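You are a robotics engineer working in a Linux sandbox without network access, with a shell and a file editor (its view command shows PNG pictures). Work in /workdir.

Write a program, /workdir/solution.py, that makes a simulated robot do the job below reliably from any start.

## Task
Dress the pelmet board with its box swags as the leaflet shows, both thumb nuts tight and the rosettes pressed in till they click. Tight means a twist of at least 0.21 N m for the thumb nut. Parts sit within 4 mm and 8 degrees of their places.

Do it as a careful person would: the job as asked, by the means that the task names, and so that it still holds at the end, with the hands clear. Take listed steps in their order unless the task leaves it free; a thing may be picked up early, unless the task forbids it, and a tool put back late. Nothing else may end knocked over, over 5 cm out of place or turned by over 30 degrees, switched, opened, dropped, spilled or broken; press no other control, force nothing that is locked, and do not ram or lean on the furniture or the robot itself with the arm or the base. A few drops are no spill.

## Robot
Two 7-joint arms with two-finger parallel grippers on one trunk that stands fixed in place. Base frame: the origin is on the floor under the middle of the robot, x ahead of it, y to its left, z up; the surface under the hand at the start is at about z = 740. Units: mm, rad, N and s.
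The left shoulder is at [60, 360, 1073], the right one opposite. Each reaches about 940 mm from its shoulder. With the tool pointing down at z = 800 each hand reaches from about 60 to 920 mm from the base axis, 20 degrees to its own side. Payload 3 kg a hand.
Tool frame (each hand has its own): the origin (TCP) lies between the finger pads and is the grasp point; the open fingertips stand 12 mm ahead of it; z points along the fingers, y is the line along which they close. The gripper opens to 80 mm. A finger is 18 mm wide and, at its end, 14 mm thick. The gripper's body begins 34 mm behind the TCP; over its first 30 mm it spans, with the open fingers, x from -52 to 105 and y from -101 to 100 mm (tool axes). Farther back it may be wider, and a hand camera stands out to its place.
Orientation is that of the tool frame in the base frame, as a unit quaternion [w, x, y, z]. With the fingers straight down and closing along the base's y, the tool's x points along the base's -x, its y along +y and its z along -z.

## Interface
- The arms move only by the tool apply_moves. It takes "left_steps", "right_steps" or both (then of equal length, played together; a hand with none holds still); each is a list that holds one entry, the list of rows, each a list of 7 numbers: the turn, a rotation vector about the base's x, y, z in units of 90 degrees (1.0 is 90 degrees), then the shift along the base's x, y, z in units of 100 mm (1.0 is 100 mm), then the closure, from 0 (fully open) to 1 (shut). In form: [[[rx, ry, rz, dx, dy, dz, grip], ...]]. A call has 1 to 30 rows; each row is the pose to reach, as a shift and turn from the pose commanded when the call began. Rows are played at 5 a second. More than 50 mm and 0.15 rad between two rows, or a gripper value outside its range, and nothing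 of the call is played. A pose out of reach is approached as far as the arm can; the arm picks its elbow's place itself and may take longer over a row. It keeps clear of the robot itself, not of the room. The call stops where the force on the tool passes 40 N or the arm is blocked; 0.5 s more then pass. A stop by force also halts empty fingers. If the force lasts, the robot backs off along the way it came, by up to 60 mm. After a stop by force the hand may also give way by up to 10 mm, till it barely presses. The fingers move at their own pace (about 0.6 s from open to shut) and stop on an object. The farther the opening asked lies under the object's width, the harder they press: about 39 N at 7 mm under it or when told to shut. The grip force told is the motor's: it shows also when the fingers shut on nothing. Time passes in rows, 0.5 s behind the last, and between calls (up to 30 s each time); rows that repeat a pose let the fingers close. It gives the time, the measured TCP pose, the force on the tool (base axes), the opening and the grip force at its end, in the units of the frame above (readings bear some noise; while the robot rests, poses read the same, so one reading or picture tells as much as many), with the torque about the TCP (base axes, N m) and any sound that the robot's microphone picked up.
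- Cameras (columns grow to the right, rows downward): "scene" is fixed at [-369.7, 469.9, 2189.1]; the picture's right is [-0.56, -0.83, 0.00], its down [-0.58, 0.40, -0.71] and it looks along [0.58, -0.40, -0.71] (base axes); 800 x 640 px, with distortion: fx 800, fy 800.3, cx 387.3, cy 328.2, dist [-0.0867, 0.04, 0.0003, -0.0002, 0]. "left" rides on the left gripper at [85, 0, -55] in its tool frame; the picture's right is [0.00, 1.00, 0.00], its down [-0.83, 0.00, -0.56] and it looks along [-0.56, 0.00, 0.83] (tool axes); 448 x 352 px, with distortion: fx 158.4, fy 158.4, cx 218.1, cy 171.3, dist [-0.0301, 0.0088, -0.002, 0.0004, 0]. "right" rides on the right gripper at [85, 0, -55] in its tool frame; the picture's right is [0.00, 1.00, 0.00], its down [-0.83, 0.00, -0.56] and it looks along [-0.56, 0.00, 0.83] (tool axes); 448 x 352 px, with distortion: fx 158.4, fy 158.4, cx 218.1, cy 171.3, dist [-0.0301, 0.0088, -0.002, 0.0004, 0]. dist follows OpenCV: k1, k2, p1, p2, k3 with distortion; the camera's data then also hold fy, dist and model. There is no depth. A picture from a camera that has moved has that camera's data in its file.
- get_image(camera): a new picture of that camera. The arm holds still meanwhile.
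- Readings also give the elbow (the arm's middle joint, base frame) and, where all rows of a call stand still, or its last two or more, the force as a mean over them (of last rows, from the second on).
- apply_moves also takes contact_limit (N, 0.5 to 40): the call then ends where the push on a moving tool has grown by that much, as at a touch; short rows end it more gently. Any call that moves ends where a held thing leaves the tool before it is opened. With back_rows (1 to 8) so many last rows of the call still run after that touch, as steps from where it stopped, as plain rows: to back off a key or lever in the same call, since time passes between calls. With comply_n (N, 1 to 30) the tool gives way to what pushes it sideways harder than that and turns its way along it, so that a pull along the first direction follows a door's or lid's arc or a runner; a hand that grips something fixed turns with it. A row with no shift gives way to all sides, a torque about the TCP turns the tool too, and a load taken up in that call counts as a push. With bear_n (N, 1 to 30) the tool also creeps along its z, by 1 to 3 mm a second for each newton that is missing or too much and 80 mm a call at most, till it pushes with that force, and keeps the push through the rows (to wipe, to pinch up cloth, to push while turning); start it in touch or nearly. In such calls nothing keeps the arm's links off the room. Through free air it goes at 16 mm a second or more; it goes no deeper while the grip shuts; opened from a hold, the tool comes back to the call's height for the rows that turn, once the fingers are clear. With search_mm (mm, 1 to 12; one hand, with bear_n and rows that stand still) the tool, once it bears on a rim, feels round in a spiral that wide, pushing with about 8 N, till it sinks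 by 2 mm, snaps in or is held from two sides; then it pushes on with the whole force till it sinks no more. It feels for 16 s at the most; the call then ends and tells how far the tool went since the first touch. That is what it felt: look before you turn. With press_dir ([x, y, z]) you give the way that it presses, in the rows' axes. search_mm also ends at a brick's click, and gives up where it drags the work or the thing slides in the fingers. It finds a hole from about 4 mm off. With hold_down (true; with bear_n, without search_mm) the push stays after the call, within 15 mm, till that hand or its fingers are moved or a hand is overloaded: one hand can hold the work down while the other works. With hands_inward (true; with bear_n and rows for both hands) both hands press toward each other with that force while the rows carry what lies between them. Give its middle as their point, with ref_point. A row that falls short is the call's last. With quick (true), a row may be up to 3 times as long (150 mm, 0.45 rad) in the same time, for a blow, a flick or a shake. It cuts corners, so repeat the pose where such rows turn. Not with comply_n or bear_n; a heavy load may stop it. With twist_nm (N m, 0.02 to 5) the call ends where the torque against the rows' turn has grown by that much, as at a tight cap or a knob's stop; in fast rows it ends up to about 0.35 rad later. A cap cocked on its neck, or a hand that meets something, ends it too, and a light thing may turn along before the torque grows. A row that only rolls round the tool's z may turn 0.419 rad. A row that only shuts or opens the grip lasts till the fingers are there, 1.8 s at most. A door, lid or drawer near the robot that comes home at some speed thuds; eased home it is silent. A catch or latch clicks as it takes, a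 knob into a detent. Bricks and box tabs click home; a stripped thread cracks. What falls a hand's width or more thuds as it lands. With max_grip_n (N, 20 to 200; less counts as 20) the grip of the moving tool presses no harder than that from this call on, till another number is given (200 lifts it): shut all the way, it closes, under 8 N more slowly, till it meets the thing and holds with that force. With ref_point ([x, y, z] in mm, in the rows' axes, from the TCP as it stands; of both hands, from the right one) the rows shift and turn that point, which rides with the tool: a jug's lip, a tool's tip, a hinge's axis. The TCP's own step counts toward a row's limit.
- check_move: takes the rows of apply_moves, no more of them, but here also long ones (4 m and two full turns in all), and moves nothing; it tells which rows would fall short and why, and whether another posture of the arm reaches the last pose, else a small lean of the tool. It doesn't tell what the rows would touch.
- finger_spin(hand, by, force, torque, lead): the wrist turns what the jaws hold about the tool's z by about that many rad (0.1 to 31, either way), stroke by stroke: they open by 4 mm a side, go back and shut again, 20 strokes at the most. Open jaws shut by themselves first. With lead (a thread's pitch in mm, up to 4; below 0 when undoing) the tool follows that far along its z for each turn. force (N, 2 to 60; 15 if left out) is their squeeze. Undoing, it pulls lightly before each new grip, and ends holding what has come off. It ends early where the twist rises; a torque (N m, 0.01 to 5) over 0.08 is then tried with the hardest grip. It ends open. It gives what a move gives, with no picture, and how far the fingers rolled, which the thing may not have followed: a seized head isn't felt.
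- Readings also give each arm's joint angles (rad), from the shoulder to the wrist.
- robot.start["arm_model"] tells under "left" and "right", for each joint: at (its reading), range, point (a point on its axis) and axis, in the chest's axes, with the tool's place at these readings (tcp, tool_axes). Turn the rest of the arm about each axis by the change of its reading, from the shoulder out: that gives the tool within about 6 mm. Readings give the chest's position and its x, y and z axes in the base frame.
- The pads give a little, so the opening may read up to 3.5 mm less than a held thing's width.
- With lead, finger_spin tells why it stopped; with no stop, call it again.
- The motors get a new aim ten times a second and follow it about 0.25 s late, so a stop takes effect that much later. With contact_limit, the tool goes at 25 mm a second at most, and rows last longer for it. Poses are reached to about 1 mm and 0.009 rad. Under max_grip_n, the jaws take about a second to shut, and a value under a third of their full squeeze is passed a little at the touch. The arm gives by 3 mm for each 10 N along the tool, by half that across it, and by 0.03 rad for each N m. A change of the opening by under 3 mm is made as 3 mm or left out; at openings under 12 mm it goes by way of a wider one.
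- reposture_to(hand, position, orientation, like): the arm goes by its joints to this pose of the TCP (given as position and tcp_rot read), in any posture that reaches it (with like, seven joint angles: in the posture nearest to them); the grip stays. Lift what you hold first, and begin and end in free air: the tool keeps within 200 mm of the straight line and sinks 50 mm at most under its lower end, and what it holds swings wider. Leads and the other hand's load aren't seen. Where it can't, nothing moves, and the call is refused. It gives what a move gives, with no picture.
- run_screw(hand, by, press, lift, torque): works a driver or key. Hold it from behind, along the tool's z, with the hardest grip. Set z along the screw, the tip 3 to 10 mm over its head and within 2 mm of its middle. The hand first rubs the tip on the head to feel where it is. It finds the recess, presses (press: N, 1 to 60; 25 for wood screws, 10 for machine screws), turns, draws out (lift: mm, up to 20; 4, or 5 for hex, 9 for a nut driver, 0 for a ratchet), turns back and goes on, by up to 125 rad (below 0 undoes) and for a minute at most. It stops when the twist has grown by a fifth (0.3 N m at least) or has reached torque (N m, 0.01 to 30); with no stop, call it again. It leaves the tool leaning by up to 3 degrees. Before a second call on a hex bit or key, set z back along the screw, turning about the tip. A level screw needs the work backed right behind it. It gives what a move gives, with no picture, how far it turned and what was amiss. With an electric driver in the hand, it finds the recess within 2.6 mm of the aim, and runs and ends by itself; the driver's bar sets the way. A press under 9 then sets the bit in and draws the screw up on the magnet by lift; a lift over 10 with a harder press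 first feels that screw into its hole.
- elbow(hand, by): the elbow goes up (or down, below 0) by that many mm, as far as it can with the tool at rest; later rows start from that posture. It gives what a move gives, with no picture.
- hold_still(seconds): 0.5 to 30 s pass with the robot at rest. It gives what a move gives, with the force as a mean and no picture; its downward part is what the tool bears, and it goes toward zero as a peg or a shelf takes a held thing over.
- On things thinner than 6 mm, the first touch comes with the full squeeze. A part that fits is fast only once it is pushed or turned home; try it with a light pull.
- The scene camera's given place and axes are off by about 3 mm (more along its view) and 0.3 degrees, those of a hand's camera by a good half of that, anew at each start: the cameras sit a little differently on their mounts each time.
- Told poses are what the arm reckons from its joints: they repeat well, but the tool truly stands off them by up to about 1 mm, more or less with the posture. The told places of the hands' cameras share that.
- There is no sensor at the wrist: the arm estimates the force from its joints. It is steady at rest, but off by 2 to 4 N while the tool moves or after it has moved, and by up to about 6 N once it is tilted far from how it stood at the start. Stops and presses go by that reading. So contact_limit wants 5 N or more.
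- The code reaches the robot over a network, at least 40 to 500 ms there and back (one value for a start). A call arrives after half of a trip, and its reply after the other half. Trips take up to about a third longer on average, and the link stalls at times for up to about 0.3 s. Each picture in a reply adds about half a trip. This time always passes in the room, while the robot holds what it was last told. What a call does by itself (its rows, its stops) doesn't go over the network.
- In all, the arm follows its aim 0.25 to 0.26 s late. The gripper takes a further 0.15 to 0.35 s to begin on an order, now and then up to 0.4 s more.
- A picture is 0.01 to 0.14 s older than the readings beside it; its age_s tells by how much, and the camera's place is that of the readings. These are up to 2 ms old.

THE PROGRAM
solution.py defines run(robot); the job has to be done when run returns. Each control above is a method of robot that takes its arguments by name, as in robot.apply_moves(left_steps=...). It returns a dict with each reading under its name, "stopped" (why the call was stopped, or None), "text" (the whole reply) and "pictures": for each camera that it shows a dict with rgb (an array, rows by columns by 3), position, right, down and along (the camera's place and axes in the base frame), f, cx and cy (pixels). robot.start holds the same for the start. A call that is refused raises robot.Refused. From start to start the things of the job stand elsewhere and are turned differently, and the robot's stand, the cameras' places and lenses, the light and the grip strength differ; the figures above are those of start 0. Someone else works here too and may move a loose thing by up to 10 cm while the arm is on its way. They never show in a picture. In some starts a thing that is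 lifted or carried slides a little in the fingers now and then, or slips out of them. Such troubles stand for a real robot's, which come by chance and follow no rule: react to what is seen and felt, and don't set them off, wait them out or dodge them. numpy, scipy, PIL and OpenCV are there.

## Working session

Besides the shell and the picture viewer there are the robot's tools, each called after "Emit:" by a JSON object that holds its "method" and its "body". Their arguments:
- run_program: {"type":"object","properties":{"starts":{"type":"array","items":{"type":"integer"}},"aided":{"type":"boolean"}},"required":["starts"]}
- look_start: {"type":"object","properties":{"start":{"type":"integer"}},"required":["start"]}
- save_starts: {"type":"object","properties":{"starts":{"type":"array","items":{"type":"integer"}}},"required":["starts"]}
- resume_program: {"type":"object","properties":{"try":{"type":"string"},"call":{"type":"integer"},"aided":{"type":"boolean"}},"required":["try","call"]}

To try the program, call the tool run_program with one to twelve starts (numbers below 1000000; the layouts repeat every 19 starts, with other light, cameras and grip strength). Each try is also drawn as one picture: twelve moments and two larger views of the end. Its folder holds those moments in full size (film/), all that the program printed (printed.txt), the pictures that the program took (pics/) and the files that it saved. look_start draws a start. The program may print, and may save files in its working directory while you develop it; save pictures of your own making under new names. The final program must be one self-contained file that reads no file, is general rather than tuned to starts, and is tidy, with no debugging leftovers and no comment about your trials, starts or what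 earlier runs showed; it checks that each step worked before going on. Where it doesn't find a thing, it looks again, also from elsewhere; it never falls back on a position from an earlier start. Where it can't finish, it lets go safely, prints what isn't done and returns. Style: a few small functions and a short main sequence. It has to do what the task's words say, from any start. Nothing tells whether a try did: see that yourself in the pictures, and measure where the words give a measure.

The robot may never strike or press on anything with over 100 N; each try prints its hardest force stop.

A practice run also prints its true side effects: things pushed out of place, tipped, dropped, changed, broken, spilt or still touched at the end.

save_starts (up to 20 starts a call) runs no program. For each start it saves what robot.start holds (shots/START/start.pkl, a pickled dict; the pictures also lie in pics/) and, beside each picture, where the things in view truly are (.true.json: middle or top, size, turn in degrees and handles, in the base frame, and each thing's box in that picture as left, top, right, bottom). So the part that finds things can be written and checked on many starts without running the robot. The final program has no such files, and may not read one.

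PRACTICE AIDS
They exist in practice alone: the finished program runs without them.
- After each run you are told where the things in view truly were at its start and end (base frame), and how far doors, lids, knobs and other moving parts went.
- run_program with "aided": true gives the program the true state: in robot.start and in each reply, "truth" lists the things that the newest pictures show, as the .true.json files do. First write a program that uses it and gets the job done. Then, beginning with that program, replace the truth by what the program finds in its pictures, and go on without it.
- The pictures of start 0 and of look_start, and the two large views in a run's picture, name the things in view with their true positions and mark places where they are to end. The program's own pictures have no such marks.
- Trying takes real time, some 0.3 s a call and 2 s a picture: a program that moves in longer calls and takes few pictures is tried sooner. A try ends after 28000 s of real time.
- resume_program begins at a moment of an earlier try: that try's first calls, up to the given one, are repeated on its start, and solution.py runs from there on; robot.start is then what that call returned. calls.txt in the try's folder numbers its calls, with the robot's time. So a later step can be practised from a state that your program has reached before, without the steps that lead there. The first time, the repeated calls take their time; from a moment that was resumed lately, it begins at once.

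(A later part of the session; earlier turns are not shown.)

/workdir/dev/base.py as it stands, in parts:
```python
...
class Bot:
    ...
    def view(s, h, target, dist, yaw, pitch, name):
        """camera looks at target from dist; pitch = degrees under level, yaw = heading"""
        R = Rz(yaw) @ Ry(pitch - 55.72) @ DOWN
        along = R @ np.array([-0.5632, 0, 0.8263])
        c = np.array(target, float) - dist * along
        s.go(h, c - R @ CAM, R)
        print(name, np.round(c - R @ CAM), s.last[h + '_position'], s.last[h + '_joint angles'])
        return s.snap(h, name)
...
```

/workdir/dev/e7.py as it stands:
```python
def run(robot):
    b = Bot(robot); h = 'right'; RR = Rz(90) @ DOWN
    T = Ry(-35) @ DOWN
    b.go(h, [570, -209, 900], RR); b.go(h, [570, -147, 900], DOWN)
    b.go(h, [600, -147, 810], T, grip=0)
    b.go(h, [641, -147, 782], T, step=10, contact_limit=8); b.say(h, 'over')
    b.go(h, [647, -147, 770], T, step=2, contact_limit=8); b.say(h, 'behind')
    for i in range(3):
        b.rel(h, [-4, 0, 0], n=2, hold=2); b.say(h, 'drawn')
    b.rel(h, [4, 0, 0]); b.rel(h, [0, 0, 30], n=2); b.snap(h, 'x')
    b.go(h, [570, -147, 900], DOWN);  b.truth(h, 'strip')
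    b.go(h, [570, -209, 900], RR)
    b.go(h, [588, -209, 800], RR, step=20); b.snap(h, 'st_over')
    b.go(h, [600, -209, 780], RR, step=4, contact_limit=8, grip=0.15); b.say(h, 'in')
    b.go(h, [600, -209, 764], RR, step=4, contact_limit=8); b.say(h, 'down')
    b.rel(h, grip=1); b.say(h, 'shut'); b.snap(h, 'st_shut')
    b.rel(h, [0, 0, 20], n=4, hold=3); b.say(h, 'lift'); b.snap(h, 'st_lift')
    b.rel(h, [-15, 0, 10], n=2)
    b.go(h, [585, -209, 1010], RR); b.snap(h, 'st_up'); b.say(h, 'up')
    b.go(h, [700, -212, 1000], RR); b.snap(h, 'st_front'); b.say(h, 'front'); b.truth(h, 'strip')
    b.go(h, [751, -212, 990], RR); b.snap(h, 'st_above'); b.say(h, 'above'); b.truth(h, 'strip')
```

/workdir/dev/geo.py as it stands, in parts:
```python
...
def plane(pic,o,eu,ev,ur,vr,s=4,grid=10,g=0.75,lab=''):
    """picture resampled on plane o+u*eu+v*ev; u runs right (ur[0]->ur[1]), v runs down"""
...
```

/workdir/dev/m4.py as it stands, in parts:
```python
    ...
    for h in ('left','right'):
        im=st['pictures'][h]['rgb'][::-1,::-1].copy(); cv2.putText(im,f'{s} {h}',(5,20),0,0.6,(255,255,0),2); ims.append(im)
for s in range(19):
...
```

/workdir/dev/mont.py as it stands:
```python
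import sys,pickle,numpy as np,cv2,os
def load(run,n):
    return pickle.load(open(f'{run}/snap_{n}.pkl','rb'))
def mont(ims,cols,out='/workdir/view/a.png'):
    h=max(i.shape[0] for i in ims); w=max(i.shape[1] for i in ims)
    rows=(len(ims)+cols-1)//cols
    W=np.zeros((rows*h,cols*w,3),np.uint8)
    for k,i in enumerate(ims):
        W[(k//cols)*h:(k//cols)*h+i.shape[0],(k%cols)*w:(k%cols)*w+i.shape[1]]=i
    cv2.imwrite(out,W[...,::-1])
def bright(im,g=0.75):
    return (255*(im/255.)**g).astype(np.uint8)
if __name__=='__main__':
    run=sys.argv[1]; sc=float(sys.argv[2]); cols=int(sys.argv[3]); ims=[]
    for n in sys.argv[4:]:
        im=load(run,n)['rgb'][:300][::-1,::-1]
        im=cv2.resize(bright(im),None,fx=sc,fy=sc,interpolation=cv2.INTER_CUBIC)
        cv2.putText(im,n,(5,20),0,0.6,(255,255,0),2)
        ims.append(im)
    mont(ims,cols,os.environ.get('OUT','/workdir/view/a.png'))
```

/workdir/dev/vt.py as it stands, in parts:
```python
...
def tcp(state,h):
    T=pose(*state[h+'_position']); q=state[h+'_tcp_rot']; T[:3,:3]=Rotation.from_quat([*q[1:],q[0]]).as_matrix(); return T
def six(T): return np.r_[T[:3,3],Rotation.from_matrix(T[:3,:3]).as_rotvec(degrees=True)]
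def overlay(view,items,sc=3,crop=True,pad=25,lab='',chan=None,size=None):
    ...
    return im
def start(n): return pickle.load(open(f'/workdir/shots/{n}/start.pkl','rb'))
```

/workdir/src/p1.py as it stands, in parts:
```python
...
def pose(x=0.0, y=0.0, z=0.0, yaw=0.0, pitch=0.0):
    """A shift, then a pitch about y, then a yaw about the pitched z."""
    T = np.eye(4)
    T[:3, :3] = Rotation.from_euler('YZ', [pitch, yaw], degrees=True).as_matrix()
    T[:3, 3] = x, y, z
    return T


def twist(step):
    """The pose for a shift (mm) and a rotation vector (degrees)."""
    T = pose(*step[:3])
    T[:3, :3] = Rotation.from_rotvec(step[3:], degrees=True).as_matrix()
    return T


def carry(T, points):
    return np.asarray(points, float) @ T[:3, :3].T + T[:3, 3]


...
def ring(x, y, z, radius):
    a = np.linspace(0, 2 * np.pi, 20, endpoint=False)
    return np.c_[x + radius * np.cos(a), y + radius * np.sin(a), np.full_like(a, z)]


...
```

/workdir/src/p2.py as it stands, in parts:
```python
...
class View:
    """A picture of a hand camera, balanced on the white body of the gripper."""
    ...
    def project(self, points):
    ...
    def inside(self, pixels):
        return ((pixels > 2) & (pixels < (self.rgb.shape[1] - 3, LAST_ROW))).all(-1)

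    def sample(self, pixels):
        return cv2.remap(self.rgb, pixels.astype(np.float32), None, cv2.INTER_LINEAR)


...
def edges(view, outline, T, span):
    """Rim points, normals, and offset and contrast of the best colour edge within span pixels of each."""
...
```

Emit:
{"method": "save_starts", "body": {"starts": [38,39,40,41,42,43,44,45,46,47,48,49,50,51,52,54,55,56,72,91]}}

```text
shots/38: start.pkl, pics/000_scene.true.json, pics/000_right.true.json, pics/000_left.true.json
shots/39: start.pkl, pics/000_scene.true.json, pics/000_right.true.json, pics/000_left.true.json
shots/40: start.pkl, pics/000_scene.true.json, pics/000_right.true.json, pics/000_left.true.json
shots/41: start.pkl, pics/000_scene.true.json, pics/000_right.true.json, pics/000_left.true.json
shots/42: start.pkl, pics/000_scene.true.json, pics/000_right.true.json, pics/000_left.true.json
shots/43: start.pkl, pics/000_scene.true.json, pics/000_right.true.json, pics/000_left.true.json
shots/44: start.pkl, pics/000_scene.true.json, pics/000_right.true.json, pics/000_left.true.json
shots/45: start.pkl, pics/000_scene.true.json, pics/000_right.true.json, pics/000_left.true.json
shots/46: start.pkl, pics/000_scene.true.json, pics/000_right.true.json, pics/000_left.true.json
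shots/47: start.pkl, pics/000_scene.true.json, pics/000_right.true.json, pics/000_left.true.json
shots/48: start.pkl, pics/000_scene.true.json, pics/000_right.true.json, pics/000_left.true.json
shots/49: start.pkl, pics/000_scene.true.json, pics/000_right.true.json, pics/000_left.true.json
shots/50: start.pkl, pics/000_scene.true.json, pics/000_right.true.json, pics/000_left.true.json
shots/51: start.pkl, pics/000_scene.true.json, pics/000_right.true.json, pics/000_left.true.json
shots/52: start.pkl, pics/000_scene.true.json, pics/000_right.true.json, pics/000_left.true.json
shots/54: start.pkl, pics/000_scene.true.json, pics/000_right.true.json, pics/000_left.true.json
shots/55: start.pkl, pics/000_scene.true.json, pics/000_right.true.json, pics/000_left.true.json
shots/56: start.pkl, pics/000_scene.true.json, pics/000_right.true.json, pics/000_left.true.json
shots/72: start.pkl, pics/000_scene.true.json, pics/000_right.true.json, pics/000_left.true.json
shots/91: start.pkl, pics/000_scene.true.json, pics/000_right.true.json, pics/000_left.true.json
```

```bash
cd /workdir
ls src
```

```text
p1.py
p2.py
```

```bash
cd /workdir && cat > /tmp/t2.py <<'EOF'
exec(open('/workdir/dev/vt.py').read())
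import os,json
N=sorted(int(d) for d in os.listdir('/workdir/shots'))
# do layouts of higher start numbers repeat exactly?
for n in (0,19,38,15,34,53,72,91,7,26,45):
    t=json.load(open(f'/workdir/shots/{n}/pics/000_right.true.json'))['things']
    s=start(n)
    print(n,[(x['name'][-5:],x['centre'][:2],x['yaw']) for x in t if x['name'][-3:] in('rip','nut')],s['right_position'],s['chest position'])
def pads(op): return [Outline(box((-9,9),(s*op/2,s*(op/2+9.5)),(-4,11.5)),'dark',1) for s in (-1,1)]
acc=[];offs=[]
for n in N:
  s=start(n)
  for h in ('left','right'):
    v=View(s['pictures'][h]); T0=tcp(s,h)
    T,sh=fit([v],pads(80),T0,(3,3,3,.01,.01,.01)); offs.append(six(inv(T0)@T)[:3])
    # resample on plane through the pad centre facing the camera
    c=np.array([0,0,4.]); d=c-np.array([85,0,-55.]); d/=norm(d); ev=np.cross(d,[0,1,0])
    U,V=np.meshgrid(np.arange(30,60,0.05),np.arange(-16,16,0.05))
    for sg in (1,-1):
        P=c+U[...,None]*np.array([0,sg,0])+V[...,None]*ev
        acc.append(v.sample(v.project(carry(T,P)))@np.array([.3,.4,.3]))
offs=np.array(offs); print(offs.mean(0),offs.std(0),abs(offs).max(0), ev, d)
m=np.median(acc,0); im=np.repeat(np.clip(m*200,0,255).astype(np.uint8)[...,None],3,2).copy()
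lvl=(np.percentile(m,10)+np.percentile(m,70))/2
cs,_=cv2.findContours((m<lvl).astype(np.uint8),0,1); c=max(cs,key=len); cv2.drawContours(im,[c],0,(255,0,0),1)
ap=cv2.approxPolyDP(c,6,True)[:,0]; print(np.c_[ap[:,0]*.05+30,ap[:,1]*.05-16])
for u in range(30,60,2): cv2.line(im,(int((u-30)*20),0),(int((u-30)*20),8),(0,255,255),1); cv2.putText(im,str(u),(int((u-30)*20),20),0,0.35,(255,255,0))
for u in range(-16,16,2): cv2.putText(im,str(u),(0,int((u+16)*20)+4),0,0.35,(255,255,0))
mont([im],1)
EOF
python3 /tmp/t2.py
```

```text
0 [('strip', [647.0, -173.0], -90.0), ('b nut', [576.0, -149.0], -62.0), ('b nut', [548.0, -91.0], -84.0)] [496.4, -169.4, 1168.3] [-0.0, 0.0, 1073.0]
19 [('strip', [647.0, -173.0], -90.0), ('b nut', [576.0, -149.0], -62.0), ('b nut', [548.0, -91.0], -84.0)] [601.4, -212.9, 1165.4] [0.1, 0.1, 1073.2]
38 [('strip', [647.0, -173.0], -90.0), ('b nut', [576.0, -149.0], -62.0), ('b nut', [548.0, -91.0], -84.0)] [516.3, -228.9, 1195.6] [0.0, 0.2, 1072.8]
15 [('strip', [365.0, -569.0], -137.0), ('b nut', [324.0, -480.0], -151.0), ('b nut', [244.0, -556.0], -119.0)] [68.8, -779.8, 1206.2] [0.1, 0.1, 1072.9]
34 [('strip', [365.0, -569.0], -137.0), ('b nut', [324.0, -480.0], -151.0), ('b nut', [244.0, -556.0], -119.0)] [68.8, -779.9, 1199.0] [-0.1, -0.2, 1073.1]
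53 [('strip', [365.0, -569.0], -137.0), ('b nut', [324.0, -480.0], -151.0), ('b nut', [244.0, -556.0], -119.0)] [68.2, -779.4, 1222.3] [0.1, 0.2, 1073.1]
72 [('strip', [365.0, -569.0], -137.0), ('b nut', [324.0, -480.0], -151.0), ('b nut', [244.0, -556.0], -119.0)] [68.6, -779.7, 1135.3] [0.0, 0.0, 1073.2]
91 [('strip', [365.0, -569.0], -137.0), ('b nut', [324.0, -480.0], -151.0), ('b nut', [244.0, -556.0], -119.0)] [299.0, -417.6, 1172.0] [-0.0, -0.1, 1073.0]
7 [('strip', [650.0, -135.0], -86.0), ('b nut', [554.0, -52.0], -74.0), ('b nut', [550.0, -140.0], -80.0)] [659.2, -178.7, 1118.2] [0.0, -0.1, 1073.1]
26 [('strip', [650.0, -135.0], -86.0), ('b nut', [554.0, -52.0], -74.0), ('b nut', [550.0, -140.0], -80.0)] [566.0, -181.5, 1196.0] [-0.1, 0.2, 1073.1]
45 [('strip', [650.0, -135.0], -86.0), ('b nut', [554.0, -52.0], -74.0), ('b nut', [550.0, -140.0], -80.0)] [593.5, -159.5, 1142.7] [0.0, -0.0, 1073.2]
[-0.25 -0.13 -0.32] [1.22 0.95 1.57] [3.33 3.06 3.64] [-0.57  0.   -0.82] [-0.82  0.    0.57]
[[ 50.6  -10.8 ]
 [ 40.55 -10.45]
 [ 39.5   -9.3 ]
 [ 39.15  -7.  ]
 [ 37.4   -5.15]
 [ 36.75  -2.75]
 [ 36.85   0.65]
 [ 37.4    2.55]
 [ 38.9    4.35]
 [ 38.35   6.75]
 [ 39.85  11.25]
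 [ 48.    11.4 ]
 [ 55.8    2.1 ]
 [ 51.7   -9.6 ]]
```

View /workdir/view/a.png

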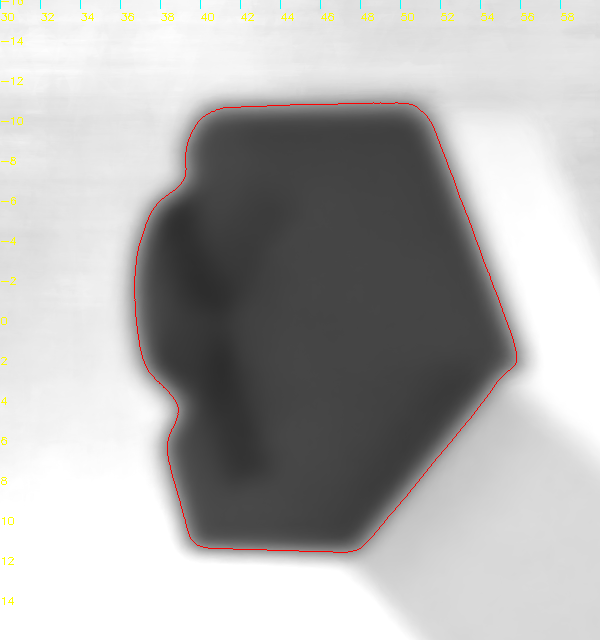

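```bash
cd /workdir && cat > src/p1b.py <<'EOF'
Plate = namedtuple('Plate', 'length depth pitch rack')    # pitch of the holes; rack: top above the ledge

SWAG, TAIL, BELL = Plate(104, 34, 64, -43), Plate(64, 50, 36, -7), Plate(58, 48, 36, -7)
PEG_YS = [side * y for y in (18, 82, 146, 184, 220) for side in (1, -1)]
STUD_X, STUD_Y, STUD_TOP = 26.8, 110, 38
SOCKET_X, SOCKET_Y = -25, 202.3


def plate_shape(plate):
    """The plate that a swag, tail or bell hangs by; the origin is on top, between the holes."""
    top = box((11 - plate.depth, 11), (-plate.length / 2, plate.length / 2))
    return [Outline(top, 'red', 1)] + [Outline(ring(0, side * plate.pitch / 2, 0, 4.5), 'red', -1) for side in (1, -1)]


def peg_shape(ys):
    """Pegs of the board; the origin is on the ledge, in the middle of their row."""
    return [Outline(np.vstack([ring(0, y, z, r) for z, r in ((0, 3.6), (7, 3.6), (10.5, 2))]), 'brown', 1) for y in ys]


STRIP = ([Outline(box((-39.5, 12.5), (-236, 236)), 'red', 1)]
         + [Outline(ring(0, side * STUD_Y, 0, 4.5), 'red', -1) for side in (1, -1)]
         + [Outline(box((-4.25, 4.25), (-4.25, 4.25)) + (SOCKET_X, side * SOCKET_Y, 0), 'red', -1) for side in (1, -1)])
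NUT = [Outline(np.vstack([ring(0, 0, 7.5, 15), ring(0, 0, 0, 15)]), 'gold', 1)]
PAD_RIM = np.array([(6.1, 51, 12.8), (5.9, 40.2, 12.5), (2.3, 37, 7.3), (-0.6, 37, 3.2),
                    (-6.3, 39.6, -5.1), (-6.4, 47.9, -5.3), (-1.1, 55.6, 2.4)])
OPEN_PADS = [Outline(PAD_RIM * (1, side, 1), 'dark', 1) for side in (1, -1)]
EOF
cat > src/p2b.py <<'EOF'


def stencil(shape, yaw, cell):
    """A plan of the shape that is positive just inside its rims and negative just outside."""
    half = int(max(norm(outline.points[:, :2], axis=1).max() for outline in shape) / cell) + 8
    plan = np.zeros((2 * half + 1, 2 * half + 1), np.uint8)
    for outline in shape:
        corners = np.int32(16 * (carry(pose(yaw=yaw), outline.points)[:, 1::-1] / cell + half))
        cv2.fillConvexPoly(plan, cv2.convexHull(corners), 255 * (outline.sign > 0), cv2.LINE_AA, 4)
    plan = np.float32(plan) - cv2.GaussianBlur(np.float32(plan), (0, 0), 2.5)
    return plan / abs(plan).sum()


def search(view, shape, frame, xs, ys, yaws, count=4, cell=2.0):
    """The likeliest poses of a shape that lies level in an area of the frame's plane."""
    grid = np.stack(np.meshgrid(np.arange(*xs, cell), np.arange(*ys, cell), [0.0], indexing='ij'), -1)[:, :, 0]
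    pixels = view.project(carry(frame, grid))
    rgb = view.sample(pixels)
    tint = np.clip(rgb @ np.float32(COLOURS[shape[0].colour]) / (rgb.sum(-1) + 0.1), *TINTS[shape[0].colour])
    tint[~view.inside(pixels)] = TINTS[shape[0].colour][0]
    scores = np.array([cv2.filter2D(tint, -1, stencil(shape, yaw, cell), borderType=cv2.BORDER_REPLICATE) for yaw in yaws])
    best, found = scores.max(0), []
    for _ in range(count):
        i, k = np.unravel_index(best.argmax(), best.shape)
        found.append(frame @ pose(*grid[i, k], yaw=yaws[scores[:, i, k].argmax()]))
        best[norm(grid - grid[i, k], axis=-1) < 22] = -1
    return found
TINTS = {'red': (0, 0.2), 'gold': (0, 0.15), 'brown': (-0.15, 0.1)}
EOF
cat > /tmp/t3.py <<'EOF'
exec(open('/workdir/dev/vt.py').read())
import os,json
N=sorted(int(d) for d in os.listdir('/workdir/shots'))
offs=[];shs=[]
for n in N:
  s=start(n)
  for h in ('left','right'):
    v=View(s['pictures'][h]); T0=tcp(s,h)
    T,sh=fit([v],OPEN_PADS,T0,(3,3,3,.01,.01,.01)); offs.append(six(inv(T0)@T)[:3]); shs.append(sh)
offs=np.array(offs); print(offs.mean(0),offs.std(0),abs(offs).max(0),np.min(shs),np.mean(shs))
ims=[]
for n in (0,3,12,15):
    s=start(n); v=View(s['pictures']['right'])
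    ims.append((np.clip(v.rgb/1.7,0,1)**.8*255).astype(np.uint8)[:290][::-1,::-1])
    for c in ('red','gold','brown'):
        t=v.rgb@np.array(COLOURS[c])/(v.rgb.sum(-1)+.1)
        ims.append(cv2.applyColorMap(np.clip(128+t*128/0.3,0,255).astype(np.uint8),cv2.COLORMAP_JET)[:290,:,::-1][::-1,::-1])
mont(ims,4)
EOF
python3 /tmp/t3.py
```

```text
[ 0.09 -0.16 -0.34] [1.33 1.05 1.76] [3.19 3.12 3.83] 0.3333333333333333 0.8379025659921018
```

View /workdir/view/a.png

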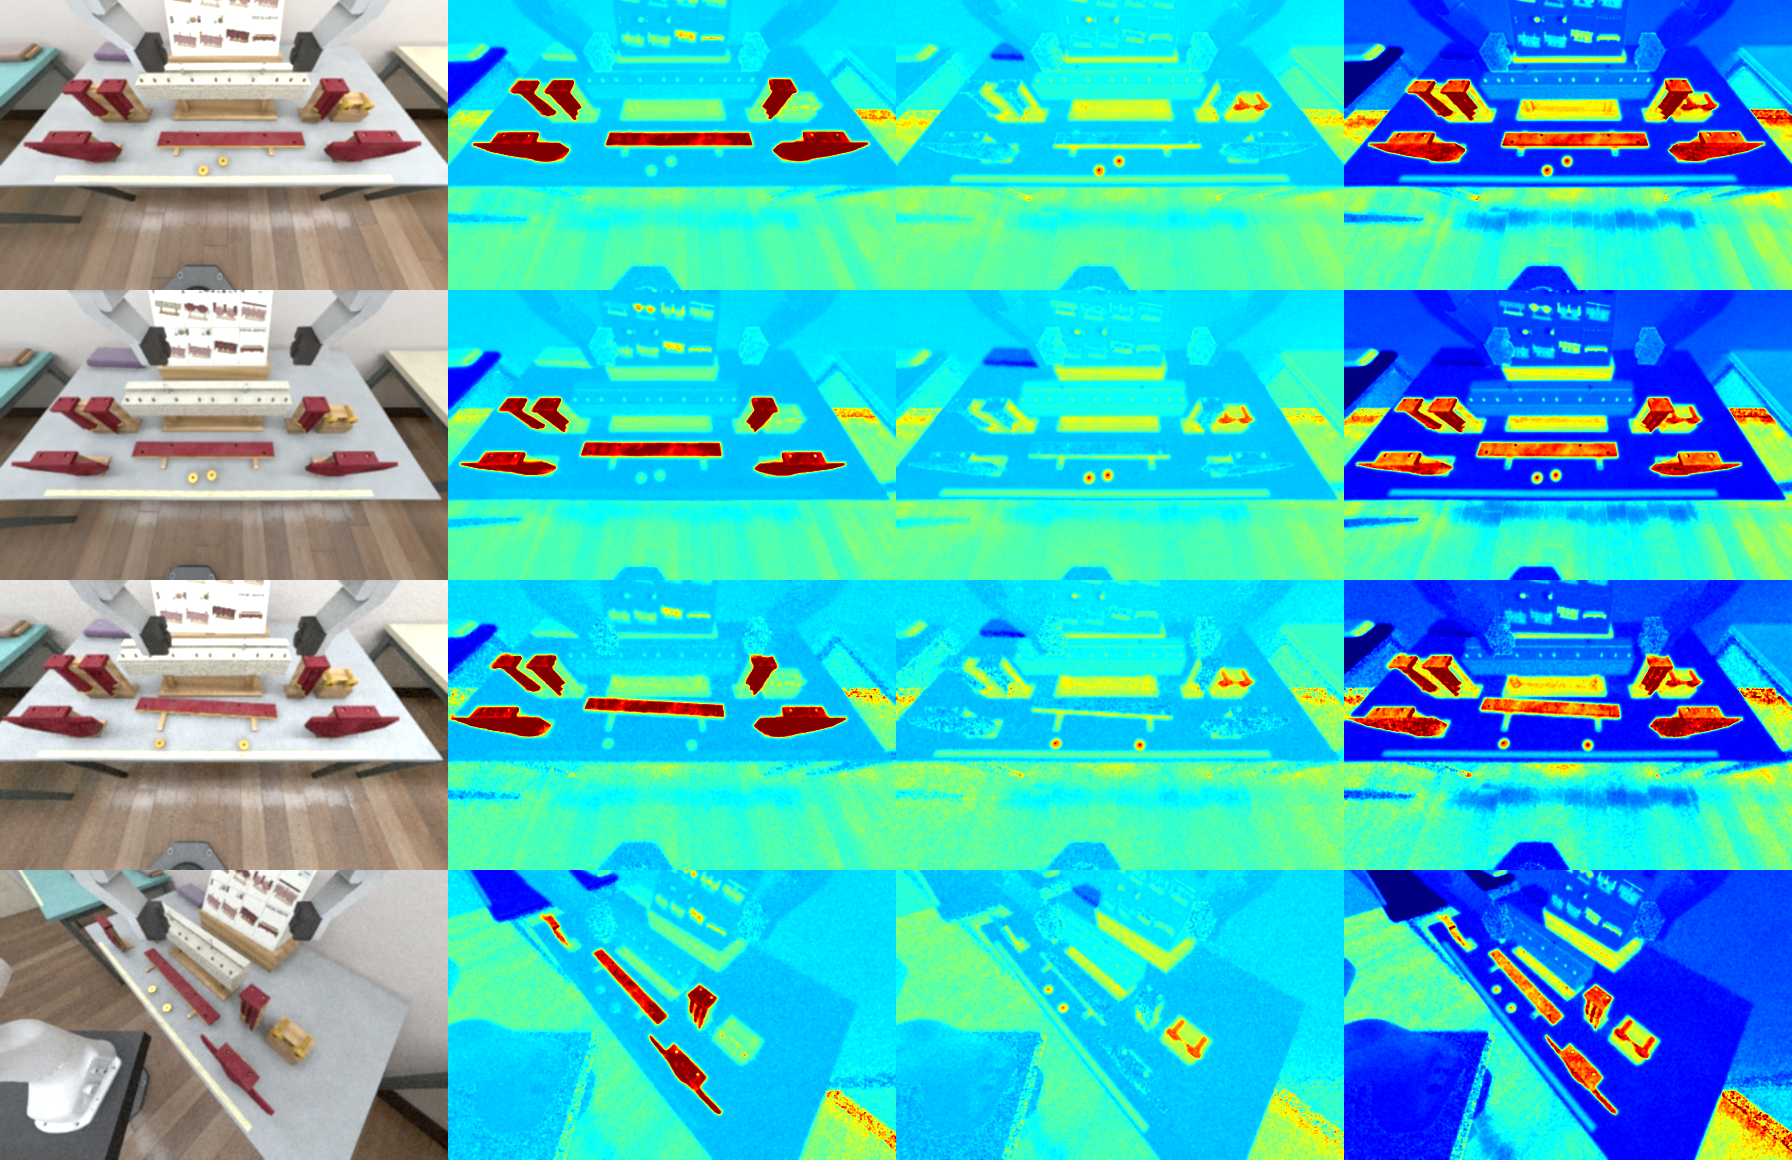

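```bash
cd /workdir && cat > /tmp/t4.py <<'EOF'
exec(open('/workdir/dev/vt.py').read())
ims=[]
for r,n in [('014_start9','n_over'),('014_start9','n_front'),('014_start9','n_above'),('011_start9','st_front'),('011_start9','st_above'),('021_start9','n_end'),('019_start9','r_high'),('019_start9','r_over'),('026_start9','r_touch0'),('026_start9','r_front0'),('026_start9','r_front1'),('026_start9','r_end1')]:
    p=load('/workdir/runs/'+r,n); im=cv2.resize(bright(p['rgb'][:300][::-1,::-1]),None,fx=1.35,fy=1.35,interpolation=cv2.INTER_CUBIC)
    cv2.putText(im,n+str(np.round(p['state']['right_position'])),(5,20),0,0.55,(255,255,0),2); ims.append(im)
mont(ims,3)
EOF
python3 /tmp/t4.py
```

```text
(no output)
```

View /workdir/view/a.png

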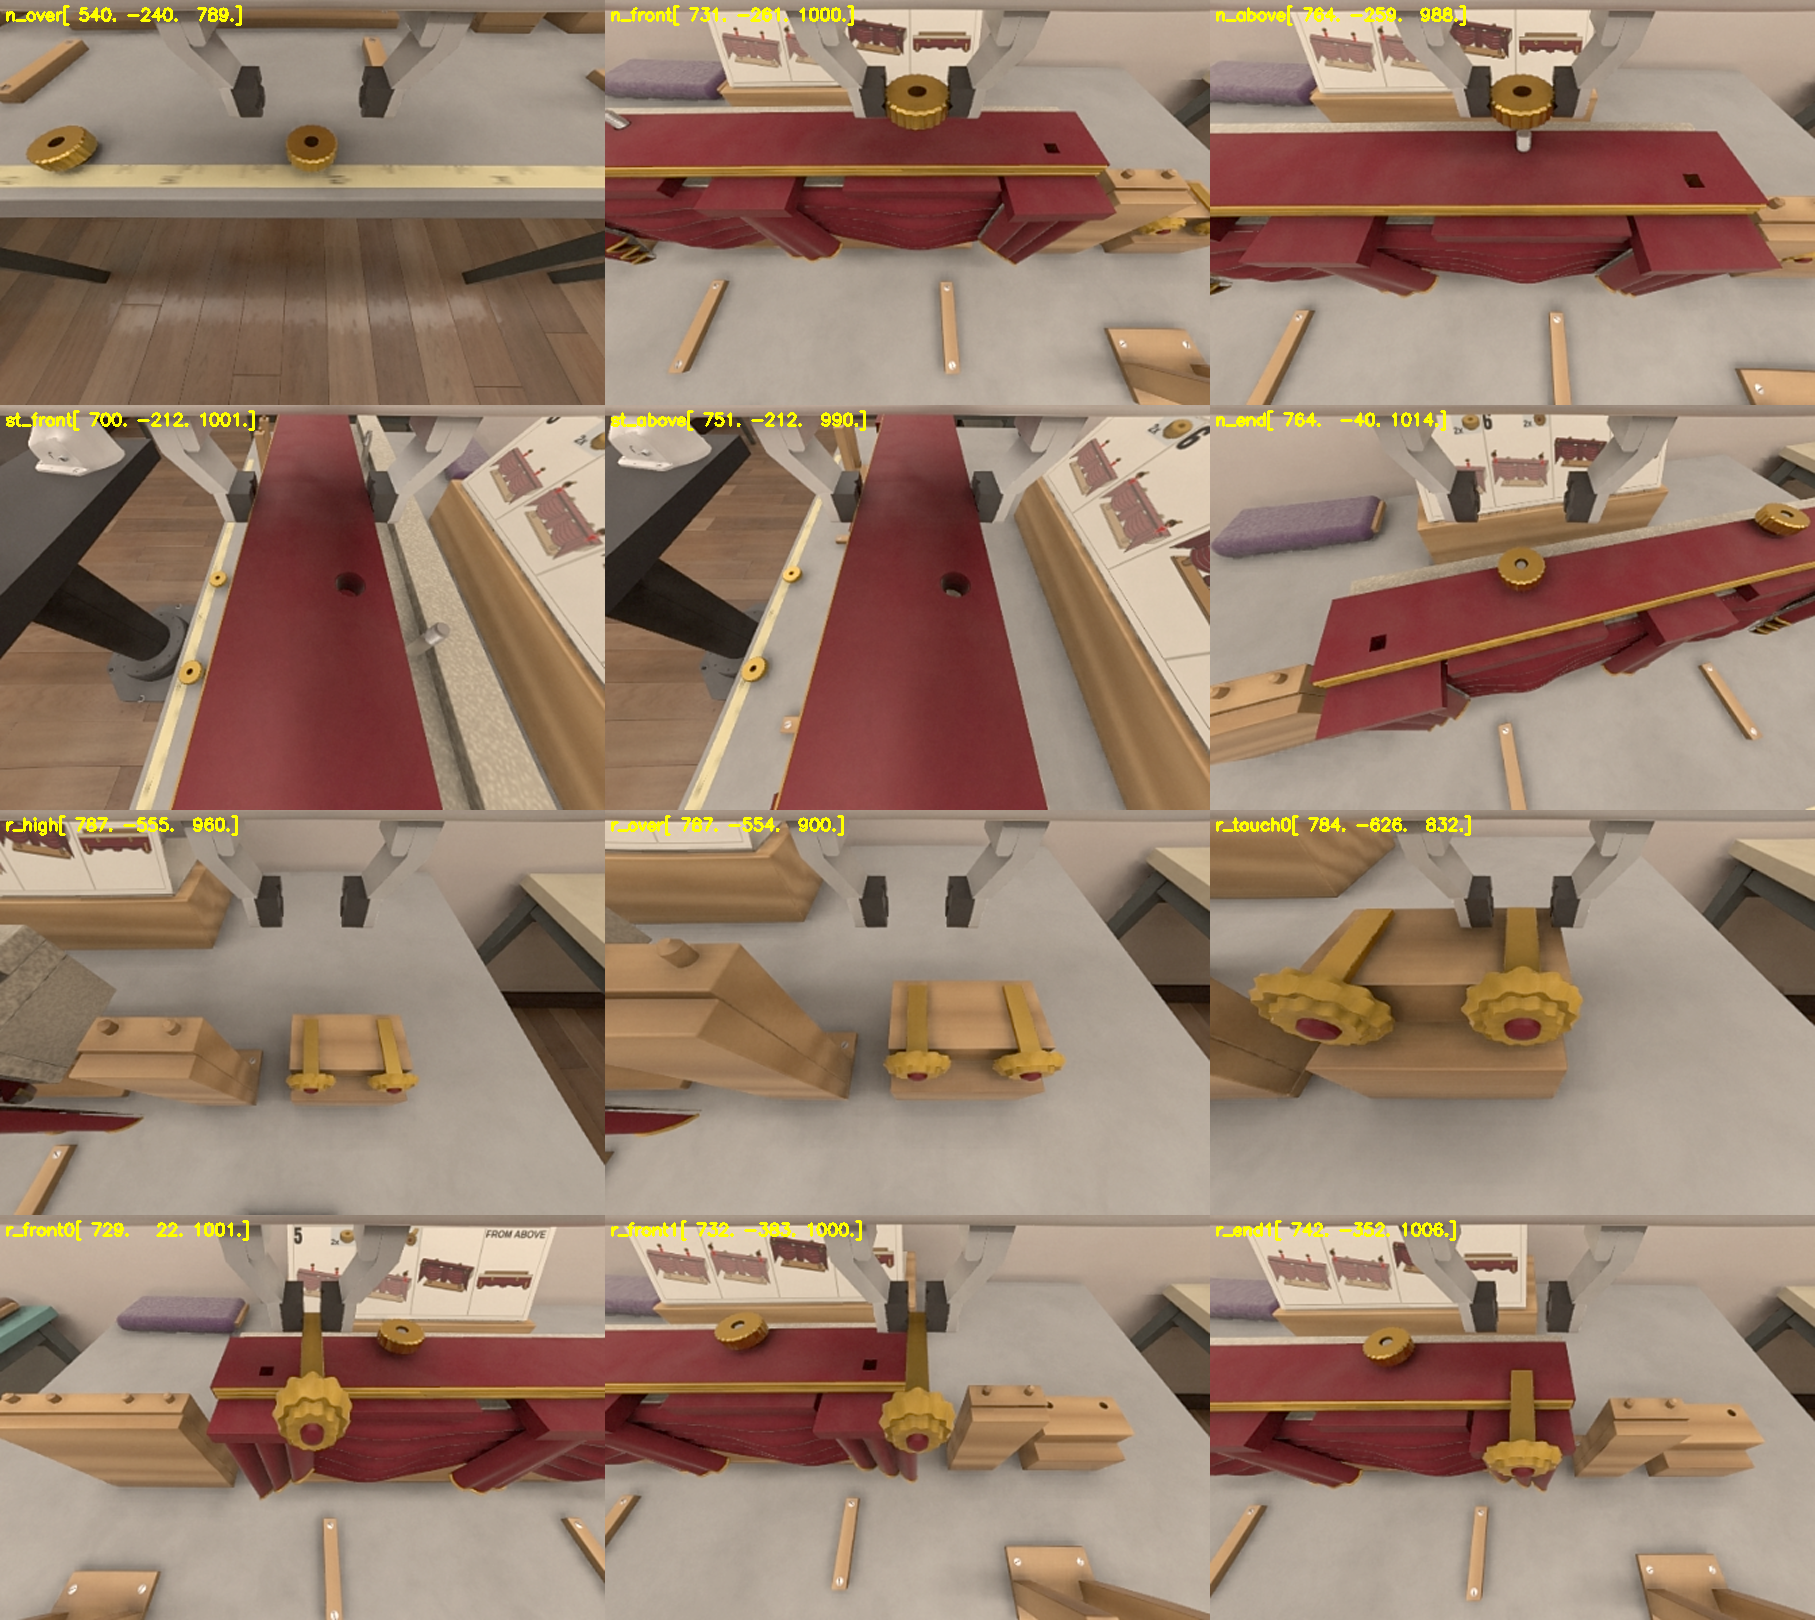

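```bash
cd /workdir && cat >> dev/vt.py <<'EOF'
_sh={}
def eye(n,h):
    if (n,h) not in _sh:
        s=start(n); T0=tcp(s,h); T,_=fit([View(s['pictures'][h])],OPEN_PADS,T0,(3,3,3,.01,.01,.01)); _sh[n,h]=-(inv(T0)@T)[:3,3]
    return _sh[n,h]
def snap(run,name,h='right'):
    p=load(glob.glob(f'/workdir/runs/{run}_*')[0],name); n=int(glob.glob(f'/workdir/runs/{run}_*')[0].split('start')[1])
    T=tcp(p['state'],h)
    assert norm(np.array(p['position'])-carry(T,(85,0,-55)))<3,(name,h)
    v=View(p,T[:3,:3]@eye(n,h)); v.tool=T; v.state=p['state']; return v
from scipy.optimize import least_squares
def calib(make,x0,cases,sig,iters=6,slack=(3,3,3,1,1,2)):
    """joint fit of shape parameters and one pose per case; cases = [(views, guess)] or (views,guess,slack)"""
    x=np.r_[x0,np.zeros(6*len(cases))].astype(float); m=len(x0)
    for it in range(iters):
        span=[4,3,3,2.5,2.5,2.5,2.5,2.5][it]; obs=[]
        for ci,c in enumerate(cases):
            T=c[1]@twist(x[m+6*ci:m+6*ci+6])
            for v in c[0]:
                for k,o in enumerate(make(x[:m])):
                    p,n,off,con=edges(v,o,T,span); ok=con>0.03
                    if not ok.any(): continue
                    # barycentric weights on the outline's points
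                    P=o.points; W=np.zeros((ok.sum(),len(P))); hull=cv2.convexHull(v.project(carry(T,P)).astype(np.float32),returnPoints=False)[:,0]
                    A=P[hull];B=P[np.roll(hull,-1)]
                    for j,q in enumerate(p[ok]):
                        t=np.clip(((q-A)*(B-A)).sum(1)/((B-A)**2).sum(1),0,1); e=norm(A+t[:,None]*(B-A)-q,axis=1).argmin()
                        W[j,hull[e]]+=1-t[e]; W[j,np.roll(hull,-1)[e]]+=t[e]
                    obs.append((ci,v,k,W,n[ok],v.project(carry(T,p[ok]))+n[ok]*off[ok,None]))
        def res(x):
            sh=make(x[:m]); Ts=[c[1]@twist(x[m+6*i:m+6*i+6]) for i,c in enumerate(cases)]
            r=[((v.project(carry(Ts[ci],W@sh[k].points))-q)*n).sum(1) for ci,v,k,W,n,q in obs]
            r=np.concatenate(r); r=np.sign(r)*np.sqrt(np.log1p((r/0.5)**2))*0.5
            return np.r_[r,(x[:m]-x0)/sig,np.concatenate([x[m+6*i:m+6*i+6]/np.array(c[2] if len(c)>2 else slack) for i,c in enumerate(cases)])]
        x=least_squares(res,x,max_nfev=8).x
    return x[:m],[c[1]@twist(x[m+6*i:m+6*i+6]) for i,c in enumerate(cases)]
EOF
cat > /tmp/t5.py <<'EOF'
exec(open('/workdir/dev/vt.py').read())
print(eye(9,'right'),eye(9,'left'),eye(0,'right'),eye(0,'left'))
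def nut(p): return [Outline(np.vstack([ring(0,0,0,p[0]),ring(0,0,-p[1],p[0])]),'gold',1),Outline(ring(0,0,0,p[2]),'gold',-1)]
V=[snap('014','n_over'),snap('014','n_front'),snap('014','n_above'),snap('021','n_end'),snap('008','n1_over'),snap('026','r_front0'),snap('026','r_end1')]
for t in V[4].state.get('truth',[]): print(t['name'],t['centre'])
print(V[4].tool[:3,3])
C=[([V[0]],pose(540,-240,755),(3,3,.3,.1,.1,.1)),([V[1]],pose(*V[1].tool[:3,3])@pose(z=-1),(3,.5,1,.1,1,.1)),([V[2]],pose(*V[2].tool[:3,3])@pose(z=-1),(3,.5,1,.1,1,.1)),([V[3],V[5]],pose(764.3,-40,964),(3,3,3,.1,.1,.1)),([V[6]],pose(764.3,-260,964),(3,3,.5,.1,.1,.1))]
x,Ts=calib(nut,np.array([15,7.5,4.]),C,3.)
print(x); ims=[]
for c,T in zip(C,Ts):
    print(six(T),six(inv(c[0][0].tool)@T)[:3])
    for v in c[0]: ims.append(overlay(v,[(nut(x),T)],size=(290,290),pad=8)); ims.append(overlay(v,[(nut(x),T)],size=(290,290),pad=8,chan='gold'))
# rosette
def ros(p): 
    disc=ring(0,0,0,p[3])[:,[2,0,1]]
    return [Outline(box((-45,p[0]),(-p[1],p[1])),'gold',1),
            Outline(np.vstack([disc+(p[2],0,p[4]),disc+(p[2]-p[5],0,p[4])]),'gold',1),
            Outline(ring(0,0,0,p[7])[:,[2,0,1]]+(p[6],0,p[4]),'red',1)]
A=[snap('019','r_high'),snap('019','r_over'),snap('026','r_touch0')]
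C=[(A[:2],pose(785,-554,821.5)),(A,pose(785,-626,821.5)),([snap('026','r_end1')],pose(739.5,-352.3,952),(.3,.3,.3,.3,.3,.3))]
x,Ts=calib(ros,np.array([7,7,-46,21.5,-7,3,-55,5.5]),C,3.)
print(x)
for c,T in zip(C,Ts):
    print(six(T))
    for v in c[0]: ims.append(overlay(v,[(ros(x),T)],size=(290,290),pad=8)); ims.append(overlay(v,[(ros(x),T)],size=(290,290),pad=8,chan='gold'))
mont(ims,6)
EOF
python3 /tmp/t5.py
```

```text
[ 0.25  1.47 -1.6 ] [-0.38 -0.47  0.32] [-0.75 -0.79  3.81] [-0.06 -1.62 -1.06]
sample swag [587.0, 235.0, 815.0]
sample swag [587.0, -535.0, 815.0]
pleated tail [733.0, 160.0, 832.0]
pleated tail [733.0, -460.0, 832.0]
fabric bell [732.0, 260.0, 858.0]
cover strip [685.0, -147.0, 756.0]
thumb nut [598.0, -89.0, 747.0]
gold rosette [761.0, -554.0, 814.0]
thumb nut [617.0, -241.0, 747.0]
gold rosette [761.0, -626.0, 814.0]
[598.6 -90.2 800.2]
[14.56  9.01  3.9 ]
[ 537.37 -240.42  754.95   -0.      0.     -0.  ] [ 2.09  0.08 34.46]
[ 727.2  -260.54  998.82   -0.      0.44   -0.  ] [3.4  0.46 1.47]
[ 761.28 -258.98  986.39   -0.      0.36   -0.  ] [ 2.83 -0.08  1.2 ]
[764.3  -40.59 960.94  -0.    -0.    -0.  ] [-0.21 -0.01 53.56]
[ 761.67 -262.13  963.81   -0.      0.     -0.  ] [-19.17  89.43  42.03]
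[ 11.31   7.04 -47.03  20.64  -8.02   3.86 -55.63   7.1 ]
[ 784.07 -554.23  821.37   -0.05    0.38   -0.38]
[ 783.88 -625.71  821.28   -0.36    1.53   -0.27]
[ 739.61 -352.35  952.02    0.      0.04    0.  ]
```

View /workdir/view/a.png

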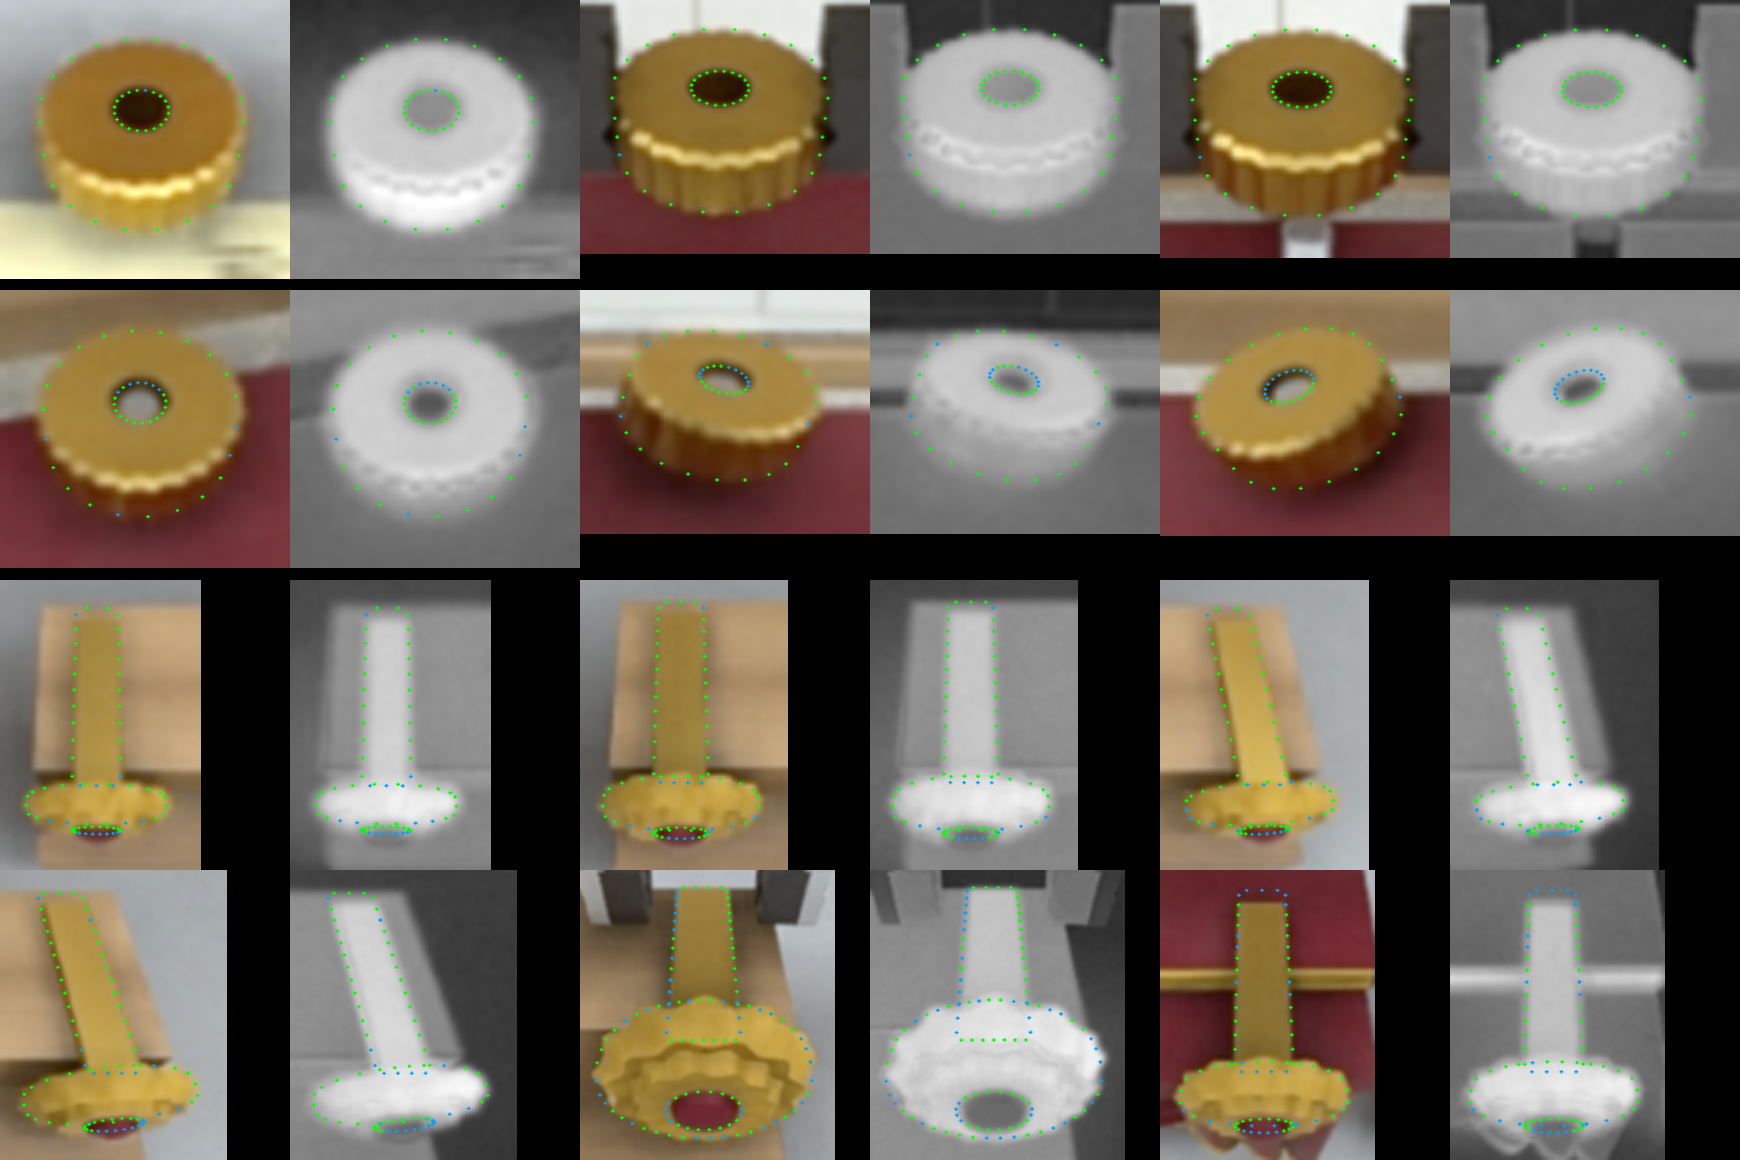

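```bash
cd /workdir && cat > /tmp/t6.py <<'EOF'
exec(open('/workdir/dev/vt.py').read())
def tr(v,name):
    return [(t['centre'],t['foot_top_z']) for t in v.state.get('truth',[]) if name in t['name']]
ims=[]
S=(4,4,4,1,1,2)
for run,name,h,pl,g in [('010','right_s_over','right',SWAG,(597,-535,882)),('010','left_s_over','left',SWAG,(597,235,882)),('010','lt_over','left',TAIL,(747,160,918)),('010','rt_over','right',TAIL,(747,-460,918)),('010','be_over','left',BELL,(747,260,918)),
    ('006','lt_over','left',TAIL,(747,160,918)),('006','rt_over','right',TAIL,(747,-460,918)),('006','be_over','left',BELL,(747,260,918)),
    ('010','right_s_clear','right',SWAG,(737.5,-264,937)),('010','rt_clear','right',TAIL,(737.5,-352,937)),('010','lt_clear','left',TAIL,(737.5,52,937)),('010','be_clear','left',BELL,(737.5,-150,937))]:
    v=snap(run,name,h); T,sh=fit([v],plate_shape(pl),pose(*g),S); print(run,name,six(T),sh)
    ims.append(overlay(v,[(plate_shape(pl),T)],size=(290,290),pad=8,lab=name))
for run,name,h,ys in [('010','right_s_front','right',(-146,-184,-220)),('010','left_s_front','left',(146,184,220)),('010','be_front','left',(18,-18)),('010','lt_front','left',(184,220)),('010','rt_front','right',(-184,-220)),('010','hook3','right',PEG_YS)]:
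    v=snap(run,name,h); T,sh=fit([v],peg_shape(ys),pose(737.5,-150,925),(3,3,3,.05,.05,.1)); print(run,name,six(T),sh)
    ims.append(overlay(v,[(peg_shape(ys),T)],size=(290,290),pad=8,lab=name))
V=[snap('003','board%d'%i) for i in range(5)]
for v in V: 
    T,sh=fit([v],peg_shape(PEG_YS),pose(737.5,-150,925),(3,3,3,.5,.5,1)); print(six(T),sh)
T,sh=fit(V,peg_shape(PEG_YS),pose(737.5,-150,925),(3,3,3,.5,.5,1)); print(six(T),sh)
nut=[Outline(np.vstack([ring(0,0,0,14.6),ring(0,0,-9,14.6)]),'gold',1),Outline(ring(0,0,0,3.9),'gold',-1)]
for run,name,g in [('008','n1_over',(598,-89,755)),('008','n2_over',(617,-241,755)),('014','n_over',(540,-240,755))]:
    v=snap(run,name); T,sh=fit([v],nut,pose(*g),(3,3,.1,.1,.1,.1)); print(name,six(T),sh,tr(v,'nut'))
V=[snap('014','n_over'),snap('010','hook3'),snap('010','st_mid'),snap('010','right_s_over')]
T,sh=fit(V,nut,pose(540,-240,755),(3,3,3,.1,.1,.1)); print(six(T),sh)
mont(ims,6)
EOF
python3 /tmp/t6.py
```

```text
010 right_s_over [ 595.95 -535.78  879.53   -0.16    0.08   -0.34] [0.75 0.8  0.75]
010 left_s_over [596.94 234.78 880.37  -0.08   0.    -0.1 ] [0.72 0.95 0.85]Traceback (most recent call last):
  File "/tmp/t6.py", line 9, in <module>
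    v=snap(run,name,h); T,sh=fit([v],plate_shape(pl),pose(*g),S); print(run,name,six(T),sh)
  File "<string>", line 35, in snap
  File "/workdir/dev/mont.py", line 3, in load
    return pickle.load(open(f'{run}/snap_{n}.pkl','rb'))
                       ~~~~^^^^^^^^^^^^^^^^^^^^^^^^^^^^
FileNotFoundError: [Errno 2] No such file or directory: '/workdir/runs/010_start9/snap_lt_over.pkl'
```

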